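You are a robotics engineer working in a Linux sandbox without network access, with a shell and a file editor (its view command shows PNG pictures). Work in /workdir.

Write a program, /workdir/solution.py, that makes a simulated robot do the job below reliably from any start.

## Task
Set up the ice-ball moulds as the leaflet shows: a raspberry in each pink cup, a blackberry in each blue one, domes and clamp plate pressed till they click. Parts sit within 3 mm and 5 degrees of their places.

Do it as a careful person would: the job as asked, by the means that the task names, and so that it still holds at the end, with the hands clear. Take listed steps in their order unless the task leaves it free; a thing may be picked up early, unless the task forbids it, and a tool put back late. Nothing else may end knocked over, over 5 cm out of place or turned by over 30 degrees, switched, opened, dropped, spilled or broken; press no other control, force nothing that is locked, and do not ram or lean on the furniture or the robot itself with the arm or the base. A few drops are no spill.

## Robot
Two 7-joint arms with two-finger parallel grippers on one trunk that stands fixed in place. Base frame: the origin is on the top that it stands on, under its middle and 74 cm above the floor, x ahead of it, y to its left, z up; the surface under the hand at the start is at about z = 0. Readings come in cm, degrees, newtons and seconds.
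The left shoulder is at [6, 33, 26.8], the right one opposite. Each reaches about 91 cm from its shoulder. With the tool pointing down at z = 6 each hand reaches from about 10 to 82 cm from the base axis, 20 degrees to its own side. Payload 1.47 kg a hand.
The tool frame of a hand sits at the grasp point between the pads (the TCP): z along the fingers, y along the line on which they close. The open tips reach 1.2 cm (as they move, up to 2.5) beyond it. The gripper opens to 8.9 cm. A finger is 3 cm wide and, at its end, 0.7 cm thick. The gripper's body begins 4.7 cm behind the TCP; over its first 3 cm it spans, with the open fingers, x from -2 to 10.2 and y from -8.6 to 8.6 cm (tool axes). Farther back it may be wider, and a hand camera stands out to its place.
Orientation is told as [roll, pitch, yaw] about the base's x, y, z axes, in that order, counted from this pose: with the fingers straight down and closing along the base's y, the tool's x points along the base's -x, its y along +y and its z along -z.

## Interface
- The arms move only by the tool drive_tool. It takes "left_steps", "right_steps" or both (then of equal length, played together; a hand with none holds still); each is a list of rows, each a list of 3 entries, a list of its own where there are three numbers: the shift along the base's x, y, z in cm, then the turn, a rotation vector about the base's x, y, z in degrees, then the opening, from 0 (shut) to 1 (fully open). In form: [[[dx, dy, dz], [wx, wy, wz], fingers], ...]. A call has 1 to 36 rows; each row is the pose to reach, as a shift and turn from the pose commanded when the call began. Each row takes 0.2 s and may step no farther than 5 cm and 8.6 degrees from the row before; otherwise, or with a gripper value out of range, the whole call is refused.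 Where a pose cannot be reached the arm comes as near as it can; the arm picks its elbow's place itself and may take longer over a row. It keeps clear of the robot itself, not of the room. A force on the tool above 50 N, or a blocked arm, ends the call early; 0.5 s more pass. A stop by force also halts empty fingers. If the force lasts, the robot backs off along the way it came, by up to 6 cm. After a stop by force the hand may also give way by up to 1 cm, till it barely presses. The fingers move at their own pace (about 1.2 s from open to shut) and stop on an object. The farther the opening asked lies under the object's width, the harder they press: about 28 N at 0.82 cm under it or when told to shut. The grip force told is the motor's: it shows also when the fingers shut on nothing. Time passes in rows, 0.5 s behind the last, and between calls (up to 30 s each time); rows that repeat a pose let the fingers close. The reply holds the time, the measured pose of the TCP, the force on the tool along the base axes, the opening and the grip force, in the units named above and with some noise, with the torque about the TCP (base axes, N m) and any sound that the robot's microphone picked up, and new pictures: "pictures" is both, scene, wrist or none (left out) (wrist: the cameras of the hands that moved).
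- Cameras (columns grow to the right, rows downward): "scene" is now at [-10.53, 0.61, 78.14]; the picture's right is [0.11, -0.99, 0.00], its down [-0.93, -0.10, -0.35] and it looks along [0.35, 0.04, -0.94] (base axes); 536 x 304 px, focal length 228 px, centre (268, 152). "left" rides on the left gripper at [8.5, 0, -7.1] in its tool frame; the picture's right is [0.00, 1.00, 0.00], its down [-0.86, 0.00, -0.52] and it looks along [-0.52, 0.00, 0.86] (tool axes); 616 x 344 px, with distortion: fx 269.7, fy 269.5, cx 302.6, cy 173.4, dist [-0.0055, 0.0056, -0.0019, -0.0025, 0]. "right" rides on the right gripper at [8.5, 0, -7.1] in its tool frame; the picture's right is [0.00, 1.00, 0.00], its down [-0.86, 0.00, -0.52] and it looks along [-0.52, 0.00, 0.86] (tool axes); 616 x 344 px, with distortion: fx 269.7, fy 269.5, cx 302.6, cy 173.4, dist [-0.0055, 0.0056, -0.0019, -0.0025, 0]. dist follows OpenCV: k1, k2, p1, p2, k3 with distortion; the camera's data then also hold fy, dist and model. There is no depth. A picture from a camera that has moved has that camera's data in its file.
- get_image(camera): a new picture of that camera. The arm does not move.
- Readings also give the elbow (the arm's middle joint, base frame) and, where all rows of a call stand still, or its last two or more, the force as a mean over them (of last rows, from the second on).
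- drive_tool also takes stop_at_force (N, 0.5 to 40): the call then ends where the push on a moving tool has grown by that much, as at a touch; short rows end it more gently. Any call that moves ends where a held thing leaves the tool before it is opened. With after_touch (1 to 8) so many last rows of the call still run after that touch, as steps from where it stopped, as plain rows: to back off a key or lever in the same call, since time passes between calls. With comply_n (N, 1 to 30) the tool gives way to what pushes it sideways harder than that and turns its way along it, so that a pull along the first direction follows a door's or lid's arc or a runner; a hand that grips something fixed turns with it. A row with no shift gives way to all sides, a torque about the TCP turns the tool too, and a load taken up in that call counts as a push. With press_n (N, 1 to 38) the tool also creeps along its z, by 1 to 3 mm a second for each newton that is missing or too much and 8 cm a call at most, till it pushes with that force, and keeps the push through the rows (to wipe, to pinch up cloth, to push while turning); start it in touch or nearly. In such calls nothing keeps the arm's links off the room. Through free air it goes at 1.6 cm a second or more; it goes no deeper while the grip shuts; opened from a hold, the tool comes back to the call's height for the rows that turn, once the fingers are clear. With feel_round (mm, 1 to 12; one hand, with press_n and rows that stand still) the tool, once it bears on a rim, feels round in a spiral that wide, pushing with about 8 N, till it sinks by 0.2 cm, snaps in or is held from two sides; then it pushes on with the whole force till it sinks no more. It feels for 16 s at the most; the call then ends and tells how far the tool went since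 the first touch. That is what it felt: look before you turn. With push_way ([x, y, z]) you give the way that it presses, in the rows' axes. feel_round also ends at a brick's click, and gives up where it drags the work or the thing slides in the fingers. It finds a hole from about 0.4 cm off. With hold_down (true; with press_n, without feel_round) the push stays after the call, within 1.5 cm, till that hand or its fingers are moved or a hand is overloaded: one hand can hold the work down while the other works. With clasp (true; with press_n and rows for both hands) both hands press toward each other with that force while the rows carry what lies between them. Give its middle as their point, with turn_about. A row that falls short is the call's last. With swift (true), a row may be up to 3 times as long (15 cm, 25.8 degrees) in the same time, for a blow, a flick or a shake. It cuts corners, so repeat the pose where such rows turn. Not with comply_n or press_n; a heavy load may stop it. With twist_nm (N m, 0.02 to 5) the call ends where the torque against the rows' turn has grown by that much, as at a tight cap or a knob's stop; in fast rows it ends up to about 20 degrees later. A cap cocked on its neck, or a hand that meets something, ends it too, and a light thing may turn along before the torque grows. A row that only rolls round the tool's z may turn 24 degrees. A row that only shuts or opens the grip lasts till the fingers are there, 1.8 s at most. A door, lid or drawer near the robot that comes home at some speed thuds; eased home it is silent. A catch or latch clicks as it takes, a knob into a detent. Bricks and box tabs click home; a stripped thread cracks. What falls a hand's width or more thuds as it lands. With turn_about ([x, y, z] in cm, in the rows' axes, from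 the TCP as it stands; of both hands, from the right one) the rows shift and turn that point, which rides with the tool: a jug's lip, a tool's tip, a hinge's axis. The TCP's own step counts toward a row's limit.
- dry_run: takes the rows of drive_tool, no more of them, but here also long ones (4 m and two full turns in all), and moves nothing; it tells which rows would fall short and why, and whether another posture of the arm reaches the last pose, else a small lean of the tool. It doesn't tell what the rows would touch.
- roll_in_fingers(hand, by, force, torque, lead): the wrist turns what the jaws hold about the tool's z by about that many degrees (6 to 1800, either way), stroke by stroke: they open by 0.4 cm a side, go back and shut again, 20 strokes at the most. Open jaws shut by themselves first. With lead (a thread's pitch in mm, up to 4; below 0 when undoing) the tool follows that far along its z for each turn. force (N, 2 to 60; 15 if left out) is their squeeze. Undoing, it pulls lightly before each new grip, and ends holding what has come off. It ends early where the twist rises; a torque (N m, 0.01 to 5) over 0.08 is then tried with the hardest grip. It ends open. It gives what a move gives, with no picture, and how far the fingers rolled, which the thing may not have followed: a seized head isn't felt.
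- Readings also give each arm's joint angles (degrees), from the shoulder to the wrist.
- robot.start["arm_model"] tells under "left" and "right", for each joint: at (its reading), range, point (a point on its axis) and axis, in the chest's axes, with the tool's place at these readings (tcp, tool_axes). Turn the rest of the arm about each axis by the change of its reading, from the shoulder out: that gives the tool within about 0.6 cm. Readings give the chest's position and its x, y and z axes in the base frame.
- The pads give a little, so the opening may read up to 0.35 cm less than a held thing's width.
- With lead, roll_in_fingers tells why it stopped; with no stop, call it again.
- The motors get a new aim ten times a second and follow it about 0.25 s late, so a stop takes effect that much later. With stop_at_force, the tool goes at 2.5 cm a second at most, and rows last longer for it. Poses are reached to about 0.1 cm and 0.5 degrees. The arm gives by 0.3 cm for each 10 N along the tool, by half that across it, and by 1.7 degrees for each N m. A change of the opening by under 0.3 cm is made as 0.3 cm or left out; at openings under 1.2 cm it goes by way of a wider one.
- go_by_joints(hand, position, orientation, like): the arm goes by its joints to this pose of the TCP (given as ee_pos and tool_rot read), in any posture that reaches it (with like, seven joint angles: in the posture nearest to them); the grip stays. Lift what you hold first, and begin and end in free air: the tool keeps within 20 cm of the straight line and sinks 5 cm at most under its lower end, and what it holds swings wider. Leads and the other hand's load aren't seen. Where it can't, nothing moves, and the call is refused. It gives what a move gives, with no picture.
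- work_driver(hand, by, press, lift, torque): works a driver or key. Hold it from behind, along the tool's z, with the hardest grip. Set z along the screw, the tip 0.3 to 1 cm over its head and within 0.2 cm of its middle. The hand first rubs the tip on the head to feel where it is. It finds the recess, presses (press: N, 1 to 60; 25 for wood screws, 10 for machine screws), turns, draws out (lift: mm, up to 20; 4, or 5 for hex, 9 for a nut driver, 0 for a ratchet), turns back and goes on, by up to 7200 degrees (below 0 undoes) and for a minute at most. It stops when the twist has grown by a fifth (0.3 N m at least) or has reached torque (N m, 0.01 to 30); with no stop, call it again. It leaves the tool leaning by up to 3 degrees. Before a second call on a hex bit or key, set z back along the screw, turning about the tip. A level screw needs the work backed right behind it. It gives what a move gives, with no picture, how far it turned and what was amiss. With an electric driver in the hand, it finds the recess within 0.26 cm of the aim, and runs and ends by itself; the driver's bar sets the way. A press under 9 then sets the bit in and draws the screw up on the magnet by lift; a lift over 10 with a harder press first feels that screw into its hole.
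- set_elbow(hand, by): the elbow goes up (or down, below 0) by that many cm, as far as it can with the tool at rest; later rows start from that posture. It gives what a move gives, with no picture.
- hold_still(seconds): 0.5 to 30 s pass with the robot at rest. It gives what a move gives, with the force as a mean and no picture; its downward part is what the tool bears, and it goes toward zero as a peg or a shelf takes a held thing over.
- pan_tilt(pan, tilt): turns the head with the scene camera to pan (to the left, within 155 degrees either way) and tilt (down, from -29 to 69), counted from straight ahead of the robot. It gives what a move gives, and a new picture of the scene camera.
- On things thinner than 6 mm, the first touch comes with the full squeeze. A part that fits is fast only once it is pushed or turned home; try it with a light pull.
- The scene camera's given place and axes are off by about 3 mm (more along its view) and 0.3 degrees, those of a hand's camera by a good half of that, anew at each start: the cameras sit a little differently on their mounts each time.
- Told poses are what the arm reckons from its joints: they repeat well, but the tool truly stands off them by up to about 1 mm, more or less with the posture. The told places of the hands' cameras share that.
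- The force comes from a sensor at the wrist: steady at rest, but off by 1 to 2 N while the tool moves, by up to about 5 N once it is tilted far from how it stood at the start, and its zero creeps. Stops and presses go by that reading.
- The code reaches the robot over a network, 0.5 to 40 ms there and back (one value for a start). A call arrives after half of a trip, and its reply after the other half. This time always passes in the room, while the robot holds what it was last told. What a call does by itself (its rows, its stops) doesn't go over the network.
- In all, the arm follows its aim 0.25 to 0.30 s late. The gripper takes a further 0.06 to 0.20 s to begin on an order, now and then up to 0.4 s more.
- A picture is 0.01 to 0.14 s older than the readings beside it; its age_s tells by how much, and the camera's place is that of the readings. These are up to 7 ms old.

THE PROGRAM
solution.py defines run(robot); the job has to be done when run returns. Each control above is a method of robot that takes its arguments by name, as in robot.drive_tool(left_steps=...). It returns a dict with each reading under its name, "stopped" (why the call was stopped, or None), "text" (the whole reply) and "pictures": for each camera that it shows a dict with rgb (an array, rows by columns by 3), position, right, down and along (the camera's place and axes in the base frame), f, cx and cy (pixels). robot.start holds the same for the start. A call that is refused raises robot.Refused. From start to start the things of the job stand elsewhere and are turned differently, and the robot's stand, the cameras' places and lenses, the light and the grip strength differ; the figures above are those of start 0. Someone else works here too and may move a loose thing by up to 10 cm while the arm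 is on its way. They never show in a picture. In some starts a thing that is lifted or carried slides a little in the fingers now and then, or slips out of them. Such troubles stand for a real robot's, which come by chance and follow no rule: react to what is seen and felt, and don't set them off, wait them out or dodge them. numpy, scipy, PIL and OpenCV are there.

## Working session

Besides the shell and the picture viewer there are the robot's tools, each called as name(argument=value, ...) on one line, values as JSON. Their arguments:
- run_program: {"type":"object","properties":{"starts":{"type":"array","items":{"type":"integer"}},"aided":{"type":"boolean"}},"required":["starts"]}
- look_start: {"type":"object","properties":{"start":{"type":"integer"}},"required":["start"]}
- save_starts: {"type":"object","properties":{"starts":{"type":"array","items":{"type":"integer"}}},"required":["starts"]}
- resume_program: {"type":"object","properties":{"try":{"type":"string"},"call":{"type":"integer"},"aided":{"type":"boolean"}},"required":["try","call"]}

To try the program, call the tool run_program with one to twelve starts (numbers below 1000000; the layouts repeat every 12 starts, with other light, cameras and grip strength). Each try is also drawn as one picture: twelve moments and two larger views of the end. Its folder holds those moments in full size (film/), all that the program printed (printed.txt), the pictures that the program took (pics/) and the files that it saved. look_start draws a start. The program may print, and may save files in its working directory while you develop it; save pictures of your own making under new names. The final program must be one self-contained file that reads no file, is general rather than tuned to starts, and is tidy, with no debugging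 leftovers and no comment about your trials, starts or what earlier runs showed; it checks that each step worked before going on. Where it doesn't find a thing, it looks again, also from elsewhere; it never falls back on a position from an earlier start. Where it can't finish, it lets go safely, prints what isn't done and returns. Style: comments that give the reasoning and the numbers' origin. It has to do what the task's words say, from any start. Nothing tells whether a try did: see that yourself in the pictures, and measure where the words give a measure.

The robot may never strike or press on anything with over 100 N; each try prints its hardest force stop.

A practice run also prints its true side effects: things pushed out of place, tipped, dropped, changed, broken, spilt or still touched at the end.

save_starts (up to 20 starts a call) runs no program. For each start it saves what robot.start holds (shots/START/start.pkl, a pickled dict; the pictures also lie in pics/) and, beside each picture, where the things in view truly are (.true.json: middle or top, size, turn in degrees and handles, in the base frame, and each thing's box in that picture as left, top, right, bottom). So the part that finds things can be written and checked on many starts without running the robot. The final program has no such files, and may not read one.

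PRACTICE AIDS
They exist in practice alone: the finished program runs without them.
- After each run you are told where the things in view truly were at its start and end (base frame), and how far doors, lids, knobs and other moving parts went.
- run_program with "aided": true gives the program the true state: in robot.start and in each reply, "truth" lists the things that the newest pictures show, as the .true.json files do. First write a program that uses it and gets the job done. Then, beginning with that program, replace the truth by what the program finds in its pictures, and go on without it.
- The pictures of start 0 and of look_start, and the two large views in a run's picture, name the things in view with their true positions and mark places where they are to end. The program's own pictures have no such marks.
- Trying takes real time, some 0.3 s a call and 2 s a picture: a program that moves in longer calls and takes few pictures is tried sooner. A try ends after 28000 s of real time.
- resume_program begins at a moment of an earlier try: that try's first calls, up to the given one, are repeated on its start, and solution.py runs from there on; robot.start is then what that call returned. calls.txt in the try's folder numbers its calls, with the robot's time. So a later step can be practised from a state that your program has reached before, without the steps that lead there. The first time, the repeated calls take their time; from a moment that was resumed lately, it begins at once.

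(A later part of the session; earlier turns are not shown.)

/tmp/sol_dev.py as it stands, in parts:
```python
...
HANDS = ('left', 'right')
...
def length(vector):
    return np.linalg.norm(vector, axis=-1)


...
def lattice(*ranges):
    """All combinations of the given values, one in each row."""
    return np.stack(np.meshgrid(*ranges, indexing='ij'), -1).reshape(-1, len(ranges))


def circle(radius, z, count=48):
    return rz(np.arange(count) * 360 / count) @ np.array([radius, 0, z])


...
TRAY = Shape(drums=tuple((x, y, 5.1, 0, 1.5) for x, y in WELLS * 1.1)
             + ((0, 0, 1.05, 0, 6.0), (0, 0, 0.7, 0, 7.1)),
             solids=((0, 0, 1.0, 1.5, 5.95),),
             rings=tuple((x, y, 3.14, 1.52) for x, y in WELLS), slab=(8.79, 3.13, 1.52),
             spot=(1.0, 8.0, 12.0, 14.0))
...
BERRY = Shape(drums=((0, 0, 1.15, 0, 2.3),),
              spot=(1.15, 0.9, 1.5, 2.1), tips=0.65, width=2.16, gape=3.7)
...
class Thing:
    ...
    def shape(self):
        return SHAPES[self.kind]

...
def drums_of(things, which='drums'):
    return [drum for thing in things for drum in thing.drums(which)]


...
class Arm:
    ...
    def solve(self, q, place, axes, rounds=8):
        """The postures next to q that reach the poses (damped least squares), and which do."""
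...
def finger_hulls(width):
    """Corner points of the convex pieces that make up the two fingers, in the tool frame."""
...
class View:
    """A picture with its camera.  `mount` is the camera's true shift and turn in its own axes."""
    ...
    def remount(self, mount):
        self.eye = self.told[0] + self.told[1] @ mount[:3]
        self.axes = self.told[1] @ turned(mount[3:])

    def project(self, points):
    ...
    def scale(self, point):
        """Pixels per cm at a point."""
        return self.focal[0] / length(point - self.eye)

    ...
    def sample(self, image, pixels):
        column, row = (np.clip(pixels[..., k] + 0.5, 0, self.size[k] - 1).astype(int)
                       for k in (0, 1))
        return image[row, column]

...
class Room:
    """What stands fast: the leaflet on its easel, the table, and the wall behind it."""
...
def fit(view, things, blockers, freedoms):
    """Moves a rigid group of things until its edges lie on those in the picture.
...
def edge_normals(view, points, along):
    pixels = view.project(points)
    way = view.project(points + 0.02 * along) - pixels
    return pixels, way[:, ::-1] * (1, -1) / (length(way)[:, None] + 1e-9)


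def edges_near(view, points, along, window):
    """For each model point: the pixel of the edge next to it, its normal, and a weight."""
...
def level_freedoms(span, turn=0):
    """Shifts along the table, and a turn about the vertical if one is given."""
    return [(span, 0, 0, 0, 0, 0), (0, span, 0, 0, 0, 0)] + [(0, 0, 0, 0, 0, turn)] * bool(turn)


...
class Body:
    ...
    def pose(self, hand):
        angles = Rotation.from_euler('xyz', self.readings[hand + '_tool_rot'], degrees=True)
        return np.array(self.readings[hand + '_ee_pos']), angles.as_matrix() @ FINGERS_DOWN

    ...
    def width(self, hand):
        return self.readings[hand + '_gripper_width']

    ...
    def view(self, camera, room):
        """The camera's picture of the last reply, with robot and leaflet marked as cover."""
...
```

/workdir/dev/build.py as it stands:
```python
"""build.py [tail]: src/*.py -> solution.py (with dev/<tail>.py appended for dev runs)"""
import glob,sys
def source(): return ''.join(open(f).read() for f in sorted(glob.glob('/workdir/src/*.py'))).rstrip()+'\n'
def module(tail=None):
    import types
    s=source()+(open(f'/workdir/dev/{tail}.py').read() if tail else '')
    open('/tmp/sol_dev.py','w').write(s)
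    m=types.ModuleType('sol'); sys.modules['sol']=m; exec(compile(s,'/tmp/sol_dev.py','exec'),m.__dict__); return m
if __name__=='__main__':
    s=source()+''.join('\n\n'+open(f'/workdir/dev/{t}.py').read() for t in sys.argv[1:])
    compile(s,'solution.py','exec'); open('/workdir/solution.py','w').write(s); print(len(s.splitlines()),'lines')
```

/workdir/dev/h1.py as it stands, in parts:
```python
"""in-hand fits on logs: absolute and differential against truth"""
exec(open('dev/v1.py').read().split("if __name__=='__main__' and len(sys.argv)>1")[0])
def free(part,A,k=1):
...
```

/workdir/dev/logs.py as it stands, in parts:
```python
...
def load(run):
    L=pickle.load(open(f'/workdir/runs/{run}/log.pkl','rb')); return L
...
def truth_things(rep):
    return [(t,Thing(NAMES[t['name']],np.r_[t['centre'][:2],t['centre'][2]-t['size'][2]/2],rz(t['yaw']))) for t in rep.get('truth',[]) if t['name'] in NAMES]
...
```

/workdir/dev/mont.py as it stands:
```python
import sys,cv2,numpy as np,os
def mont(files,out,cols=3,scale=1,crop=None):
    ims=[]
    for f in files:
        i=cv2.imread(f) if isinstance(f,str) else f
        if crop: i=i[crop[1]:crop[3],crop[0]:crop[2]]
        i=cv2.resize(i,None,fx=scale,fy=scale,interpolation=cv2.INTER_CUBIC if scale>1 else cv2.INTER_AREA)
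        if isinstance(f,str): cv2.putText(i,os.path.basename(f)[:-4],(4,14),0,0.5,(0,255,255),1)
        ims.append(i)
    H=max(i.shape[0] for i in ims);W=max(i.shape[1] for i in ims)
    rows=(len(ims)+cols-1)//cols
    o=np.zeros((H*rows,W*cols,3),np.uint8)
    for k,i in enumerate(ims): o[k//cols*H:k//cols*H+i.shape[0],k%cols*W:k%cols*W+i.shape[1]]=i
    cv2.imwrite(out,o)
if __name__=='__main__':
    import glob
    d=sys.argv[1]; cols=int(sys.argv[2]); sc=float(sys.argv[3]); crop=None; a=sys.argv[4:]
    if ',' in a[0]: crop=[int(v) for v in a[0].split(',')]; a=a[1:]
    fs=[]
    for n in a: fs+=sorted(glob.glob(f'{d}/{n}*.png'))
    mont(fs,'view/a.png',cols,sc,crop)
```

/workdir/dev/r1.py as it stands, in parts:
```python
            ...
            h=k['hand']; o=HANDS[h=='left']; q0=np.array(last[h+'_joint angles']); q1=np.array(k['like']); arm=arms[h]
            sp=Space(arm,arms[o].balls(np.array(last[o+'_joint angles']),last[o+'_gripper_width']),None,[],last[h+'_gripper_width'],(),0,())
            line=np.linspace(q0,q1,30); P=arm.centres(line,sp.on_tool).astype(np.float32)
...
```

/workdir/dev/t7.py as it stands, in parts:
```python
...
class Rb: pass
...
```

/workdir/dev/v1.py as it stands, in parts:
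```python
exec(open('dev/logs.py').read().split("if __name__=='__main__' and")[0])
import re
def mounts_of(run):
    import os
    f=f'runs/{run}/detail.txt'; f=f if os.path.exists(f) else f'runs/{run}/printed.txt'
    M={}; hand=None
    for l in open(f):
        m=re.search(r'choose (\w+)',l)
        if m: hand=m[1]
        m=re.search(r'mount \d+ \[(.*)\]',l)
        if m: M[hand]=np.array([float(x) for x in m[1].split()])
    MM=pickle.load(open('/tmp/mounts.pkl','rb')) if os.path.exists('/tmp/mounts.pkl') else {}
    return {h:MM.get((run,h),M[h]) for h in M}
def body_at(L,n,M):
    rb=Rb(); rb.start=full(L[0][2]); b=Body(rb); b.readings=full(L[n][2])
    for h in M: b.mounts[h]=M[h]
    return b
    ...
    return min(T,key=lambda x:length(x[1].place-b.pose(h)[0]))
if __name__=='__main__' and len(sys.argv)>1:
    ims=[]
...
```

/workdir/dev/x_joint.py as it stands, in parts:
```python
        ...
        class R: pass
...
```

View /workdir/view/a.png

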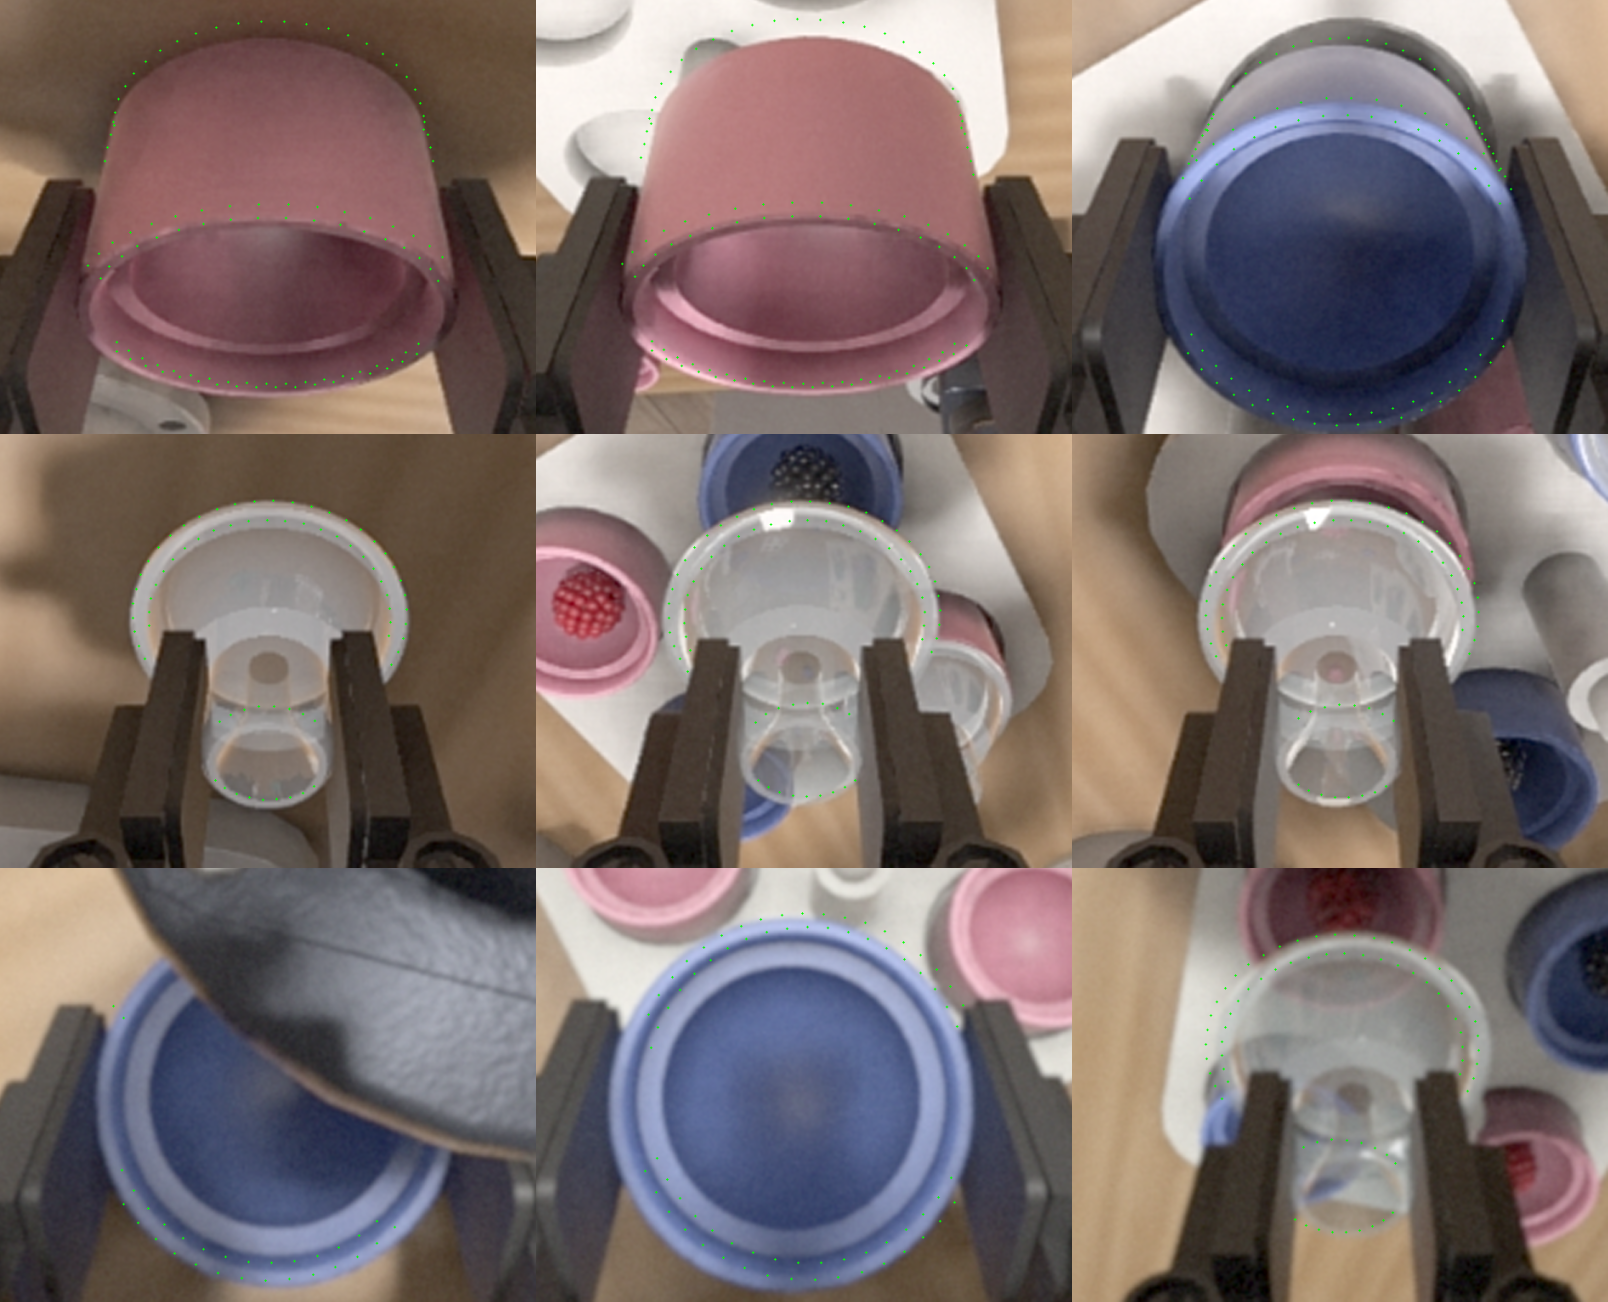

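```bash
cd /workdir && cat > dev/f1.py <<'E'
exec(open('dev/t7.py').read().split("if __name__")[0])
ims=[]
for s,h in((0,'left'),(1,'right'),(5,'left')):
    rb=Rb(); rb.start=st=pickle.load(open(f'shots/{s}/start.pkl','rb')); b=Body(rb); v=View(st['pictures'][h],np.zeros(6)); P,A=b.pose(h); print(b.width(h),v.focal,v.centre,v.distortion,(v.eye-P)@A,(A.T@v.axes).round(4))
    im=np.uint8(255*(v.rgb[...,::-1]/255)**(1/1.8))
    for x0 in(60,370):
        z=cv2.resize(im[180:344,x0:x0+180],None,fx=4,fy=4,interpolation=cv2.INTER_CUBIC)
        for hull in finger_hulls(b.width(h))[0::3]:
            for u in v.project(P+hull@A.T): cv2.circle(z,tuple(np.int32((u-(x0,180)+.5)*4)),2,(0,255,0),-1)
        ims.append(z)
mont(ims,'view/a.png',2,0.8)
E
python3 dev/f1.py
```

```text
8.87 [269.7 269.5] [302.1 172.9] [-0.0055  0.0056 -0.0019 -0.0025  0.    ] [ 8.54  0.   -7.15] [[-1.800e-03 -8.560e-01 -5.169e-01]
 [ 1.000e+00 -1.600e-03 -8.000e-04]
 [ 0.000e+00 -5.169e-01  8.560e-01]]
8.87 [269.7 269.5] [302.1 172.9] [-0.0055  0.0056 -0.0019 -0.0025  0.    ] [ 8.6275601   0.16245281 -7.13479613] [[ 1.200e-03 -8.566e-01 -5.158e-01]
 [ 1.000e+00  5.000e-04  1.300e-03]
 [-9.000e-04 -5.158e-01  8.566e-01]]
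8.88 [269.7 269.5] [302.1 172.9] [-0.0055  0.0056 -0.0019 -0.0025  0.    ] [ 8.52250553 -0.02514719 -7.12513628] [[-1.000e-03 -8.563e-01 -5.166e-01]
 [ 1.000e+00 -5.000e-04 -1.300e-03]
 [ 8.000e-04 -5.166e-01  8.563e-01]]
```

View /workdir/view/a.png

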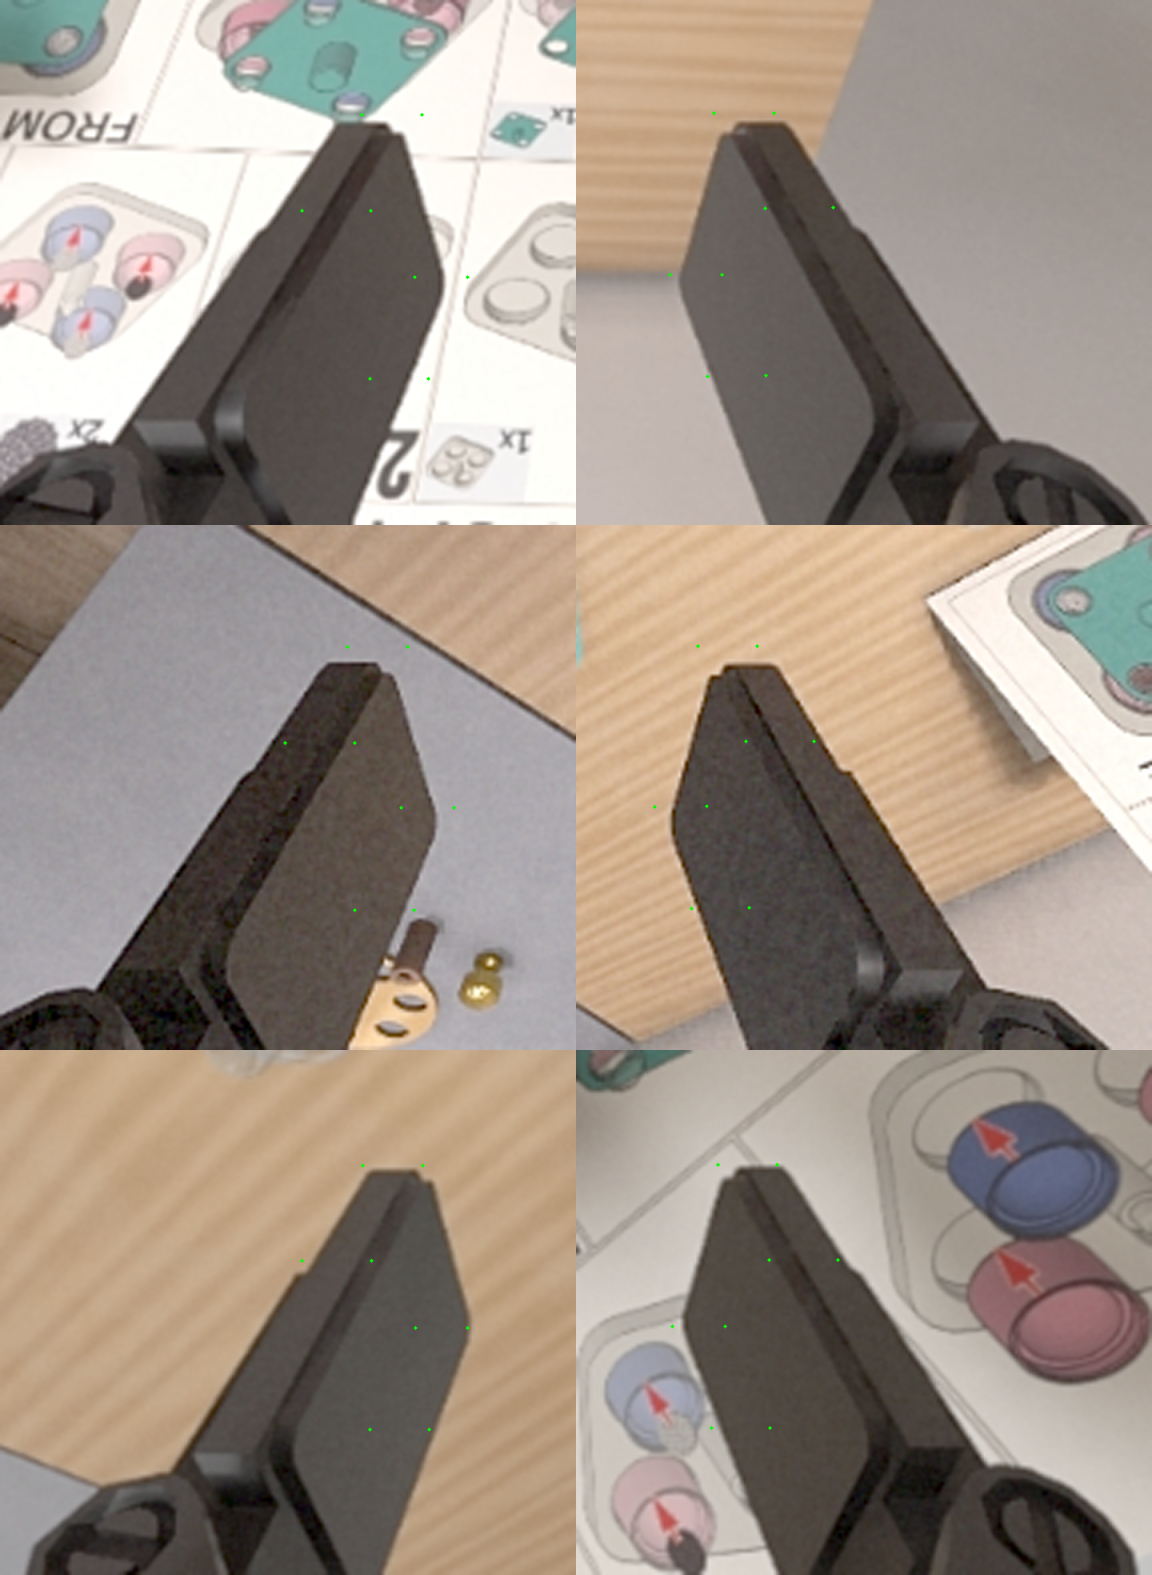

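```bash
cd /workdir && cat > dev/f2.py <<'E'
"""finger edge model from start pictures"""
exec(open('dev/t7.py').read().split("if __name__")[0])
# segments (from, to), and the axis along which each is adjusted
SEG=[((1.5,4.68,1.1),(1.5,5.15,1.1),2),((1.5,5.25,0.9),(1.5,5.25,-0.4),1),((1.5,5.33,-0.9),(1.5,5.33,-2.3),1),((1.1,4.44,1.0),(-0.9,4.44,1.0),1),((-1.5,4.44,0.3),(-1.5,4.44,-1.7),1)]
def model(off):
    P=[];A=[];I=[]
    for i,(a,b,k) in enumerate(SEG):
        a,b=np.array(a),np.array(b); p=np.linspace(a,b,8)+off[i]*np.eye(3)[k]
        for s in(1,-1): P.append(p*(1,s,1)); A.append(np.tile((b-a)/length(b-a)*(1,s,1),(8,1))); I+=[i]*8
    return np.vstack(P),np.vstack(A),np.array(I)
D=[]
for s in range(32):
    rb=Rb(); rb.start=st=pickle.load(open(f'shots/{s}/start.pkl','rb')); b=Body(rb)
    for h in HANDS: D.append((s,h,View(st['pictures'][h],np.zeros(6)),*b.pose(h),b.width(h)))
print(sorted({d[-1] for d in D}))
off=np.zeros(len(SEG))
for it in range(4):
    P0,A0,I=model(off); R=[];Ms=[]
    for s,h,v,P,A,w in D:
        v.remount(np.zeros(6)); pts,al=P+P0@A.T,A0@A.T
        px,N=edge_normals(v,pts,al); tr=lattice(np.arange(-.45,.46,.04),np.arange(-.45,.46,.04),np.arange(-.45,.46,.09))
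        at=v.project(pts-(tr@v.axes.T)[:,None]); xx,xy,yy=np.moveaxis(v.sample(v.slopes,at),-1,0)
        ac=np.sqrt(np.maximum(0,xx*N[:,0]**2+yy*N[:,1]**2+2*xy*N[:,0]*N[:,1])); m=tr[(ac/(ac+.1)).mean(-1).argmax()]
        for win in(3,2,1.5):
            v.remount(np.r_[m,0,0,0]); tg,N,wt=edges_near(v,pts,al,win)
            def miss(m): v.remount(np.r_[m,0,0,0]); return ((v.project(pts)-tg)*N).sum(-1)
            m=least_squares(lambda m:wt*miss(m),m,loss='cauchy',f_scale=.5).x
        r=miss(m); Ms.append(m); J=[]
        for i in range(len(SEG)):
            o=off.copy(); o[i]+=.01; J.append(((v.project(P+model(o)[0]@A.T)-v.project(pts))*N).sum(-1)/.01)
        for k in range(3): J.append((miss(m+.01*np.eye(3)[k])-r)/.01)
        R.append((r,wt,np.array(J).T))
    # joint step: offsets + mounts with zero-mean prior
    n=len(SEG); H=np.zeros((n+3*len(D),)*2); g=np.zeros(len(H))
    for j,(r,wt,J) in enumerate(R):
        ix=np.r_[:n,n+3*j:n+3*j+3]; w=wt**2/(1+(r/.5)**2)/.3**2; H[np.ix_(ix,ix)]+=J.T@(w[:,None]*J); g[ix]-=J.T@(w*r)
        H[ix[n:],ix[n:]]+=1/.12**2; g[ix[n:]]-=Ms[j]/.12**2
    off+=np.linalg.solve(H,g)[:n]
    print(it,off.round(3),'mounts',np.mean(Ms,0).round(3),np.std(Ms,0).round(3),'med res',[np.median([np.abs(r[I==i]) for r,_,_ in R]).round(2) for i in range(n)])
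sh=np.array([(wt*(np.abs(r)<.7)).mean() for r,wt,_ in R]); print(np.sort(sh).round(2))
print([np.median([r[I==i] for r,_,_ in R],0).round(1) for i in range(n)])
MM=pickle.load(open('/tmp/mounts.pkl','rb'))
for (s,h,*_),m in zip(D,Ms):
    if (f'021_start{s}',h) in MM: print(s,h,m.round(2),MM[f'021_start{s}',h].round(2))
E
python3 dev/f2.py
```

```text
[8.87, 8.88, 8.89, 8.9]
0 [-0.06  -0.013 -0.006  0.011  0.031] mounts [ 0.02  -0.044  0.034] [0.13  0.125 0.217] med res [np.float64(0.22), np.float64(0.17), np.float64(0.19), np.float64(0.26), np.float64(1.16)]
1 [-0.066 -0.01  -0.001  0.014  0.047] mounts [ 0.021 -0.013  0.013] [0.131 0.125 0.217] med res [np.float64(0.19), np.float64(0.16), np.float64(0.19), np.float64(0.17), np.float64(0.38)]
2 [-0.068 -0.01  -0.001  0.014  0.05 ] mounts [ 0.021 -0.013  0.   ] [0.132 0.125 0.217] med res [np.float64(0.18), np.float64(0.14), np.float64(0.2), np.float64(0.16), np.float64(0.16)]
3 [-0.068 -0.01  -0.     0.014  0.051] mounts [ 0.021 -0.013 -0.002] [0.132 0.125 0.217] med res [np.float64(0.17), np.float64(0.14), np.float64(0.2), np.float64(0.16), np.float64(0.15)]
[0.7  0.82 0.89 0.9  0.9  0.91 0.92 0.92 0.92 0.92 0.94 0.95 0.95 0.95
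 0.95 0.96 0.96 0.96 0.96 0.98 0.98 0.98 0.98 0.98 0.98 0.98 0.98 0.99
 0.99 0.99 0.99 0.99 0.99 0.99 0.99 0.99 0.99 0.99 0.99 0.99 0.99 0.99
 0.99 1.   1.   1.   1.   1.   1.   1.   1.   1.   1.   1.   1.   1.
 1.   1.   1.   1.   1.   1.   1.   1.  ]
[array([ 0. , -0. , -0. , -0. ,  0. , -0. , -0. , -0. , -0.1, -0. , -0.1,
       -0. ,  0. , -0. , -0. , -0.1]), array([ 0.1,  0. ,  0. ,  0. , -0. , -0. , -0. , -0. , -0.1, -0. , -0. ,
       -0. , -0. ,  0. ,  0. ,  0. ]), array([ 0.1,  0.1,  0. ,  0. , -0. ,  0. , -0.1, -0.1, -0.1, -0.1, -0.1,
       -0. ,  0. ,  0.1,  0.1,  0.1]), array([ 0. ,  0. , -0. , -0. , -0. , -0. , -0.1, -0. , -0. , -0. , -0.1,
       -0.1,  0. , -0. , -0. ,  0. ]), array([ 0. , -0. , -0. ,  0. ,  0. , -0. ,  0. ,  0.1,  0. ,  0. ,  0. ,
        0. ,  0. , -0. , -0. ,  0. ])]
0 left [0.08 0.06 0.21] [ 0.05  0.1   0.18  0.1  -0.07 -0.03]
0 right [-0.03  0.25  0.21] [ 0.08  0.08  0.03 -0.07  0.03 -0.05]
1 right [ 0.01 -0.04  0.25] [ 0.3  -0.13  0.15  0.06 -0.08 -0.01]
3 left [ 0.04 -0.12 -0.04] [-0.01 -0.08  0.01  0.02 -0.04 -0.06]
3 right [ 0.23 -0.03  0.08] [ 0.06 -0.11 -0.07  0.23  0.01  0.09]
5 left [-0.09  0.04 -0.23] [-0.16  0.04 -0.27 -0.07  0.04  0.15]
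5 right [ 0.03 -0.09 -0.18] [-0.08 -0.2  -0.38  0.12 -0.04 -0.14]
6 left [ 0.22 -0.13 -0.19] [ 0.15 -0.05 -0.15 -0.03 -0.15  0.07]
6 right [ 0.21  0.02 -0.33] [ 0.07 -0.02 -0.41  0.04  0.07  0.  ]
7 left [-0.11 -0.07  0.03] [-0.16 -0.07  0.12  0.06  0.05 -0.11]
8 left [-0.05  0.15  0.11] [ 0.01  0.13  0.09 -0.04 -0.08  0.12]
9 left [ 0.13  0.18 -0.03] [ 0.08  0.21 -0.05 -0.16 -0.03  0.16]
9 right [0.11 0.12 0.11] [-0.05  0.02 -0.02 -0.03 -0.09 -0.14]
10 left [-0.1   0.04  0.1 ] [-0.09  0.01  0.13  0.03 -0.12  0.14]
11 left [-0.12  0.03  0.18] [-0.14  0.09  0.32 -0.06  0.11  0.07]
```

```bash
cd /workdir && cat > dev/f3.py <<'E'
exec(open('dev/v1.py').read().split("if __name__=='__main__' and len(sys.argv)>1")[0])
SEG=[((1.5,4.68,1.03),(1.5,5.15,1.03)),((1.5,5.24,0.9),(1.5,5.24,-0.4)),((1.5,5.33,-0.9),(1.5,5.33,-2.3)),((1.1,4.455,1.0),(-0.9,4.455,1.0)),((-1.5,4.49,0.3),(-1.5,4.49,-1.7))]
P0=np.vstack([np.linspace(a,b,8)*(1,s,1) for a,b in SEG for s in(1,-1)]); A0=np.vstack([np.tile(np.subtract(b,a)/length(np.subtract(b,a))*(1,s,1),(8,1)) for a,b in SEG for s in(1,-1)])
def fm(v,P,A):
        v.remount(np.zeros(6)); pts,al=P+P0@A.T,A0@A.T
        px,N=edge_normals(v,pts,al); tr=lattice(np.arange(-.45,.46,.04),np.arange(-.45,.46,.04),np.arange(-.54,.55,.09))
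        at=v.project(pts-(tr@v.axes.T)[:,None]); xx,xy,yy=np.moveaxis(v.sample(v.slopes,at),-1,0)
        ac=np.sqrt(np.maximum(0,xx*N[:,0]**2+yy*N[:,1]**2+2*xy*N[:,0]*N[:,1])); m=tr[(ac/(ac+.1)).mean(-1).argmax()]
        for win in(3,2,1.5):
            v.remount(np.r_[m,0,0,0]); tg,N,wt=edges_near(v,pts,al,win)
            def miss(m): v.remount(np.r_[m,0,0,0]); return ((v.project(pts)-tg)*N).sum(-1)
            m=least_squares(lambda m:wt*miss(m),m,loss='cauchy',f_scale=.5).x
        return m,(wt*(abs(miss(m))<.7)).mean()
if __name__=='__main__':
  for run in sys.argv[1:]:
    L=load(run); c={}
    for n,(name,kw,r) in enumerate(L):
        if isinstance(r,str): continue
        for h in HANDS:
            if h in r.get('pictures',{}) and r.get(h+'_gripper_width',0)>8.7:
                c[h]=c.get(h,0)+1
                if c[h]>7: continue
                b=body_at(L,n,{}); v=View(b.readings['pictures'][h],np.zeros(6)); P,A=b.pose(h); told=(v.eye-P)@A; m,sh=fm(v,P,A)
                print(run,n,h,b.width(h),'told',told.round(2),'m',m.round(2),'true',((v.eye-P)@A).round(2),round(sh,2))
E
python3 dev/f3.py 021_start1 021_start0 021_start9
```

```text
021_start1 0 left 8.87 told [ 8.55  0.03 -7.16] m [ 0.06 -0.11 -0.14] true [ 8.72  0.09 -7.22] 0.98
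021_start1 0 right 8.87 told [ 8.63  0.16 -7.13] m [ 0.01 -0.04  0.25] true [ 8.53  0.17 -6.91] 1.0
021_start1 13 right 8.87 told [ 8.73  0.03 -7.12] m [0.15 0.05 0.29] true [ 8.54  0.18 -6.9 ] 1.0
021_start1 15 right 8.87 told [ 8.61 -0.18 -7.08] m [ 0.37 -0.04  0.2 ] true [ 8.54  0.19 -6.89] 0.98
021_start1 17 right 8.87 told [ 8.47 -0.18 -7.11] m [ 0.39 -0.18  0.14] true [ 8.55  0.21 -6.9 ] 0.99
021_start1 19 right 8.87 told [ 8.33 -0.01 -7.14] m [ 0.21 -0.32  0.11] true [ 8.55  0.19 -6.88] 1.0
021_start0 0 left 8.87 told [ 8.54  0.   -7.15] m [0.08 0.06 0.21] true [ 8.38  0.08 -7.  ] 1.0
021_start0 0 right 8.87 told [ 8.71  0.04 -7.14] m [-0.03  0.25  0.21] true [ 8.39  0.01 -7.09] 0.99
021_start0 11 left 8.87 told [ 8.44  0.01 -7.17] m [ 0.08 -0.05  0.19] true [ 8.38  0.09 -6.99] 0.99
021_start0 16 right 8.87 told [ 8.7   0.01 -7.13] m [0.   0.24 0.19] true [ 8.4   0.01 -7.09] 1.0
021_start0 18 right 8.87 told [ 8.57 -0.22 -7.13] m [0.21 0.14 0.13] true [ 8.39 -0.   -7.09] 0.99
021_start0 20 right 8.87 told [ 8.38 -0.16 -7.14] m [ 0.17 -0.04  0.03] true [ 8.39  0.01 -7.1 ] 0.99
021_start0 22 right 8.87 told [ 8.32  0.06 -7.12] m [-0.05 -0.08 -0.01] true [ 8.4   0.01 -7.08] 0.99
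021_start0 43 right 8.87 told [ 8.3  -0.   -7.08] m [ 0.02 -0.08 -0.06] true [ 8.4   0.02 -7.09] 0.99
021_start0 63 right 8.87 told [ 8.45 -0.19 -7.14] m [0.19 0.02 0.07] true [ 8.39  0.   -7.1 ] 0.99
021_start0 91 left 8.87 told [ 8.56 -0.01 -7.15] m [0.1  0.08 0.21] true [ 8.38  0.09 -7.01] 0.99
021_start0 93 left 8.87 told [ 8.58  0.   -7.13] m [0.07 0.1  0.21] true [ 8.38  0.07 -6.99] 1.0
021_start0 95 left 8.87 told [ 8.44  0.07 -7.15] m [ 0.03 -0.03  0.16] true [ 8.38  0.1  -7.  ] 0.99
021_start0 97 left 8.87 told [ 8.46 -0.04 -7.14] m [ 0.12 -0.01  0.16] true [ 8.38  0.08 -6.99] 1.0
021_start0 125 left 8.87 told [ 8.55  0.04 -7.13] m [0.04 0.07 0.2 ] true [ 8.39  0.08 -6.99] 0.99
021_start9 0 left 8.89 told [ 8.52 -0.01 -7.15] m [ 0.14  0.18 -0.04] true [ 8.39  0.13 -7.27] 0.92
021_start9 0 right 8.89 told [ 8.62 -0.12 -7.12] m [0.11 0.12 0.11] true [ 8.46 -0.01 -7.08] 0.95
021_start9 12 right 8.89 told [ 8.38  0.09 -7.11] m [-0.12 -0.11 -0.01] true [ 8.48 -0.03 -7.06] 1.0
021_start9 16 left 8.89 told [ 8.52 -0.05 -7.11] m [ 0.15  0.18 -0.06] true [ 8.39  0.1  -7.26] 1.0
021_start9 21 right 8.89 told [ 8.53 -0.16 -7.1 ] m [0.15 0.05 0.05] true [ 8.46 -0.01 -7.09] 1.0
021_start9 23 right 8.89 told [ 8.4  -0.08 -7.15] m [ 0.07 -0.09  0.03] true [ 8.47 -0.02 -7.07] 1.0
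021_start9 25 right 8.89 told [ 8.36  0.05 -7.12] m [-0.08 -0.13 -0.  ] true [ 8.48 -0.03 -7.06] 1.0
021_start9 27 right 8.89 told [ 8.53  0.19 -7.12] m [-0.22  0.02  0.06] true [ 8.48 -0.03 -7.07] 0.99
021_start9 47 right 8.89 told [ 8.36  0.07 -7.07] m [-0.09 -0.1  -0.07] true [ 8.48 -0.02 -7.08] 0.95
021_start9 473 left 8.89 told [ 8.52 -0.05 -7.12] m [ 0.15  0.2  -0.06] true [ 8.38  0.1  -7.27] 0.94
021_start9 475 left 8.89 told [ 8.54 -0.01 -7.13] m [ 0.11  0.21 -0.04] true [ 8.39  0.1  -7.26] 0.98
021_start9 477 left 8.89 told [ 8.52  0.   -7.13] m [ 0.09  0.17 -0.05] true [ 8.4   0.09 -7.26] 1.0
021_start9 479 left 8.89 told [ 8.5   0.03 -7.13] m [ 0.08  0.13 -0.04] true [ 8.41  0.12 -7.24] 0.99
021_start9 503 left 8.89 told [ 8.55 -0.01 -7.11] m [ 0.11  0.22 -0.05] true [ 8.38  0.1  -7.27] 0.94
```

```bash
cd /workdir && cat > dev/f4.py <<'E'
exec(open('dev/f3.py').read().split("if __name__=='__main__':\n  for run")[0])
NOM=np.array([(0,1,0),(-0.8562,0,-0.5166),(-0.5166,0,0.8562)]).T
def cam(b,h,eye=None):
    P,A=b.pose(h); p=dict(b.readings['pictures'][h]); p['position']=P+A@(eye if eye is not None else (8.5,0,-7.1)); p['right'],p['down'],p['along']=(A@NOM).T; b.readings['pictures'][h]=p
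for run in sys.argv[1:]:
    L=load(run); eye={}; E={}; T={}; RT={}
    for n,(name,kw,r) in enumerate(L):
        if isinstance(r,str): continue
        for h in HANDS:
            if h not in r.get('pictures',{}) or h+'_ee_pos' not in r: continue
            b=body_at(L,n,{}); P,A=b.pose(h); v=View(b.readings['pictures'][h],np.zeros(6))
            T.setdefault(h,[]).append(v.eye-P-A@(8.5,0,-7.1)); RT.setdefault(h,[]).append(Rotation.from_matrix(v.axes@(A@NOM).T).as_rotvec(degrees=True))
            if h not in eye:
                cam(b,h); v=View(b.readings['pictures'][h],np.zeros(6)); fm(v,P,A); eye[h]=(v.eye-P)@A; continue
            if len(E.get(h,[]))>40: continue
            cam(b,h,eye[h]); v=b.view(h,Room()); TT=truth_things(r)
            for t,th in TT:
                if th.shape in(BERRY,) or t.get('tilt',0) or t['foot_top_z'][0]>0.05 or not 10<v.scale(th.place)<20: continue
                if th.shape is TRAY and r[h+'_finger_force']>8: continue
                f,sh=fit(v,[th],drums_of([o for _,o in TT if o is not th and o.kind!='tray']),level_freedoms(.5,2*bool(th.shape.slab)))
                if sh>.55: E.setdefault(h,[]).append(np.r_[(f.place-th.place)[:2],((f.place-th.place)@A)[:2]])
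    for h in E: print(run,h,'eye',eye[h].round(2),'told-nom',np.mean(T[h],0).round(2),np.std(T[h],0).round(2),'rot',np.mean(RT[h],0).round(2),np.std(RT[h],0).round(2),'n',len(E[h]),'err base/tool',np.mean(E[h],0).round(2),np.std(E[h],0).round(2))
E
time python3 dev/f4.py 021_start{0,1,3,5,6,9,11}
```

```text
021_start0 right eye [ 8.39 -0.01 -7.09] told-nom [-0.21  0.04  0.04] [0.01 0.01 0.02] rot [ 0.01  0.01 -0.11] [0.03 0.04 0.03] n 40 err base/tool [-0.   -0.06 -0.03  0.03] [0.14 0.1  0.14 0.1 ]
021_start0 left eye [ 8.38  0.06 -7.  ] told-nom [-0.05 -0.02  0.05] [0.02 0.02 0.02] rot [ 0.02  0.01 -0.13] [0.04 0.03 0.03] n 33 err base/tool [-0.    0.01 -0.03  0.01] [0.11 0.09 0.06 0.12]
021_start1 right eye [ 8.53  0.19 -6.9 ] told-nom [-0.1   0.17  0.03] [0.02 0.02 0.01] rot [0.07 0.05 0.04] [0.03 0.04 0.03] n 36 err base/tool [ 0.05 -0.18 -0.09  0.09] [0.13 0.1  0.18 0.1 ]
021_start3 left eye [ 8.63 -0.   -7.09] told-nom [-0.01 -0.04  0.03] [0.01 0.02 0.02] rot [0.01 0.01 0.04] [0.03 0.04 0.03] n 41 err base/tool [-0.04  0.04 -0.01  0.05] [0.13 0.16 0.13 0.17]
021_start3 right eye [ 8.59  0.1  -7.06] told-nom [-0.09 -0.14  0.02] [0.02 0.02 0.02] rot [-0.01  0.02  0.04] [0.03 0.04 0.03] n 39 err base/tool [-0.05 -0.02 -0.08  0.02] [0.1  0.06 0.06 0.07]
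021_start5 left eye [ 8.61 -0.14 -7.35] told-nom [-0.02 -0.04  0.03] [0.02 0.02 0.01] rot [-0.03  0.06 -0.05] [0.03 0.03 0.03] n 41 err base/tool [ 0.01  0.05 -0.05 -0.04] [0.1  0.07 0.06 0.09]
021_start5 right eye [ 8.77 -0.09 -7.21] told-nom [-0.11 -0.08  0.01] [0.02 0.02 0.01] rot [-0.05  0.08 -0.03] [0.03 0.04 0.03] n 31 err base/tool [-0.05 -0.06 -0.05  0.04] [0.07 0.09 0.07 0.09]
021_start6 left eye [ 8.68  0.15 -7.24] told-nom [ 0.03 -0.05  0.04] [0.02 0.02 0.02] rot [-0.02  0.04 -0.03] [0.03 0.04 0.03] n 41 err base/tool [-0.06  0.   -0.06  0.03] [0.1  0.08 0.09 0.09]
021_start6 right eye [ 8.69  0.01 -7.44] told-nom [-0.02 -0.2   0.03] [0.02 0.01 0.02] rot [-0.04  0.   -0.02] [0.03 0.04 0.03] n 30 err base/tool [ 0.01 -0.03 -0.03  0.01] [0.08 0.12 0.07 0.12]
021_start9 right eye [ 8.46 -0.03 -7.08] told-nom [-0.11 -0.12  0.02] [0.02 0.02 0.02] rot [-0.06  0.09 -0.01] [0.04 0.04 0.03] n 41 err base/tool [-0.01 -0.13  0.01  0.06] [0.08 0.11 0.07 0.16]
021_start9 left eye [ 8.39  0.1  -7.27] told-nom [-0.01 -0.05  0.03] [0.02 0.02 0.02] rot [-0.03  0.08 -0.02] [0.03 0.04 0.04] n 15 err base/tool [-0.05 -0.02 -0.01  0.06] [0.08 0.1  0.08 0.1 ]
021_start11 left eye [ 8.33 -0.15 -6.98] told-nom [0.04 0.01 0.04] [0.02 0.01 0.02] rot [ 0.05  0.1  -0.11] [0.04 0.03 0.03] n 41 err base/tool [-0.02 -0.04 -0.   -0.  ] [0.15 0.15 0.13 0.17]
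real	0m50.975s
user	0m50.712s
sys	0m0.354s
```

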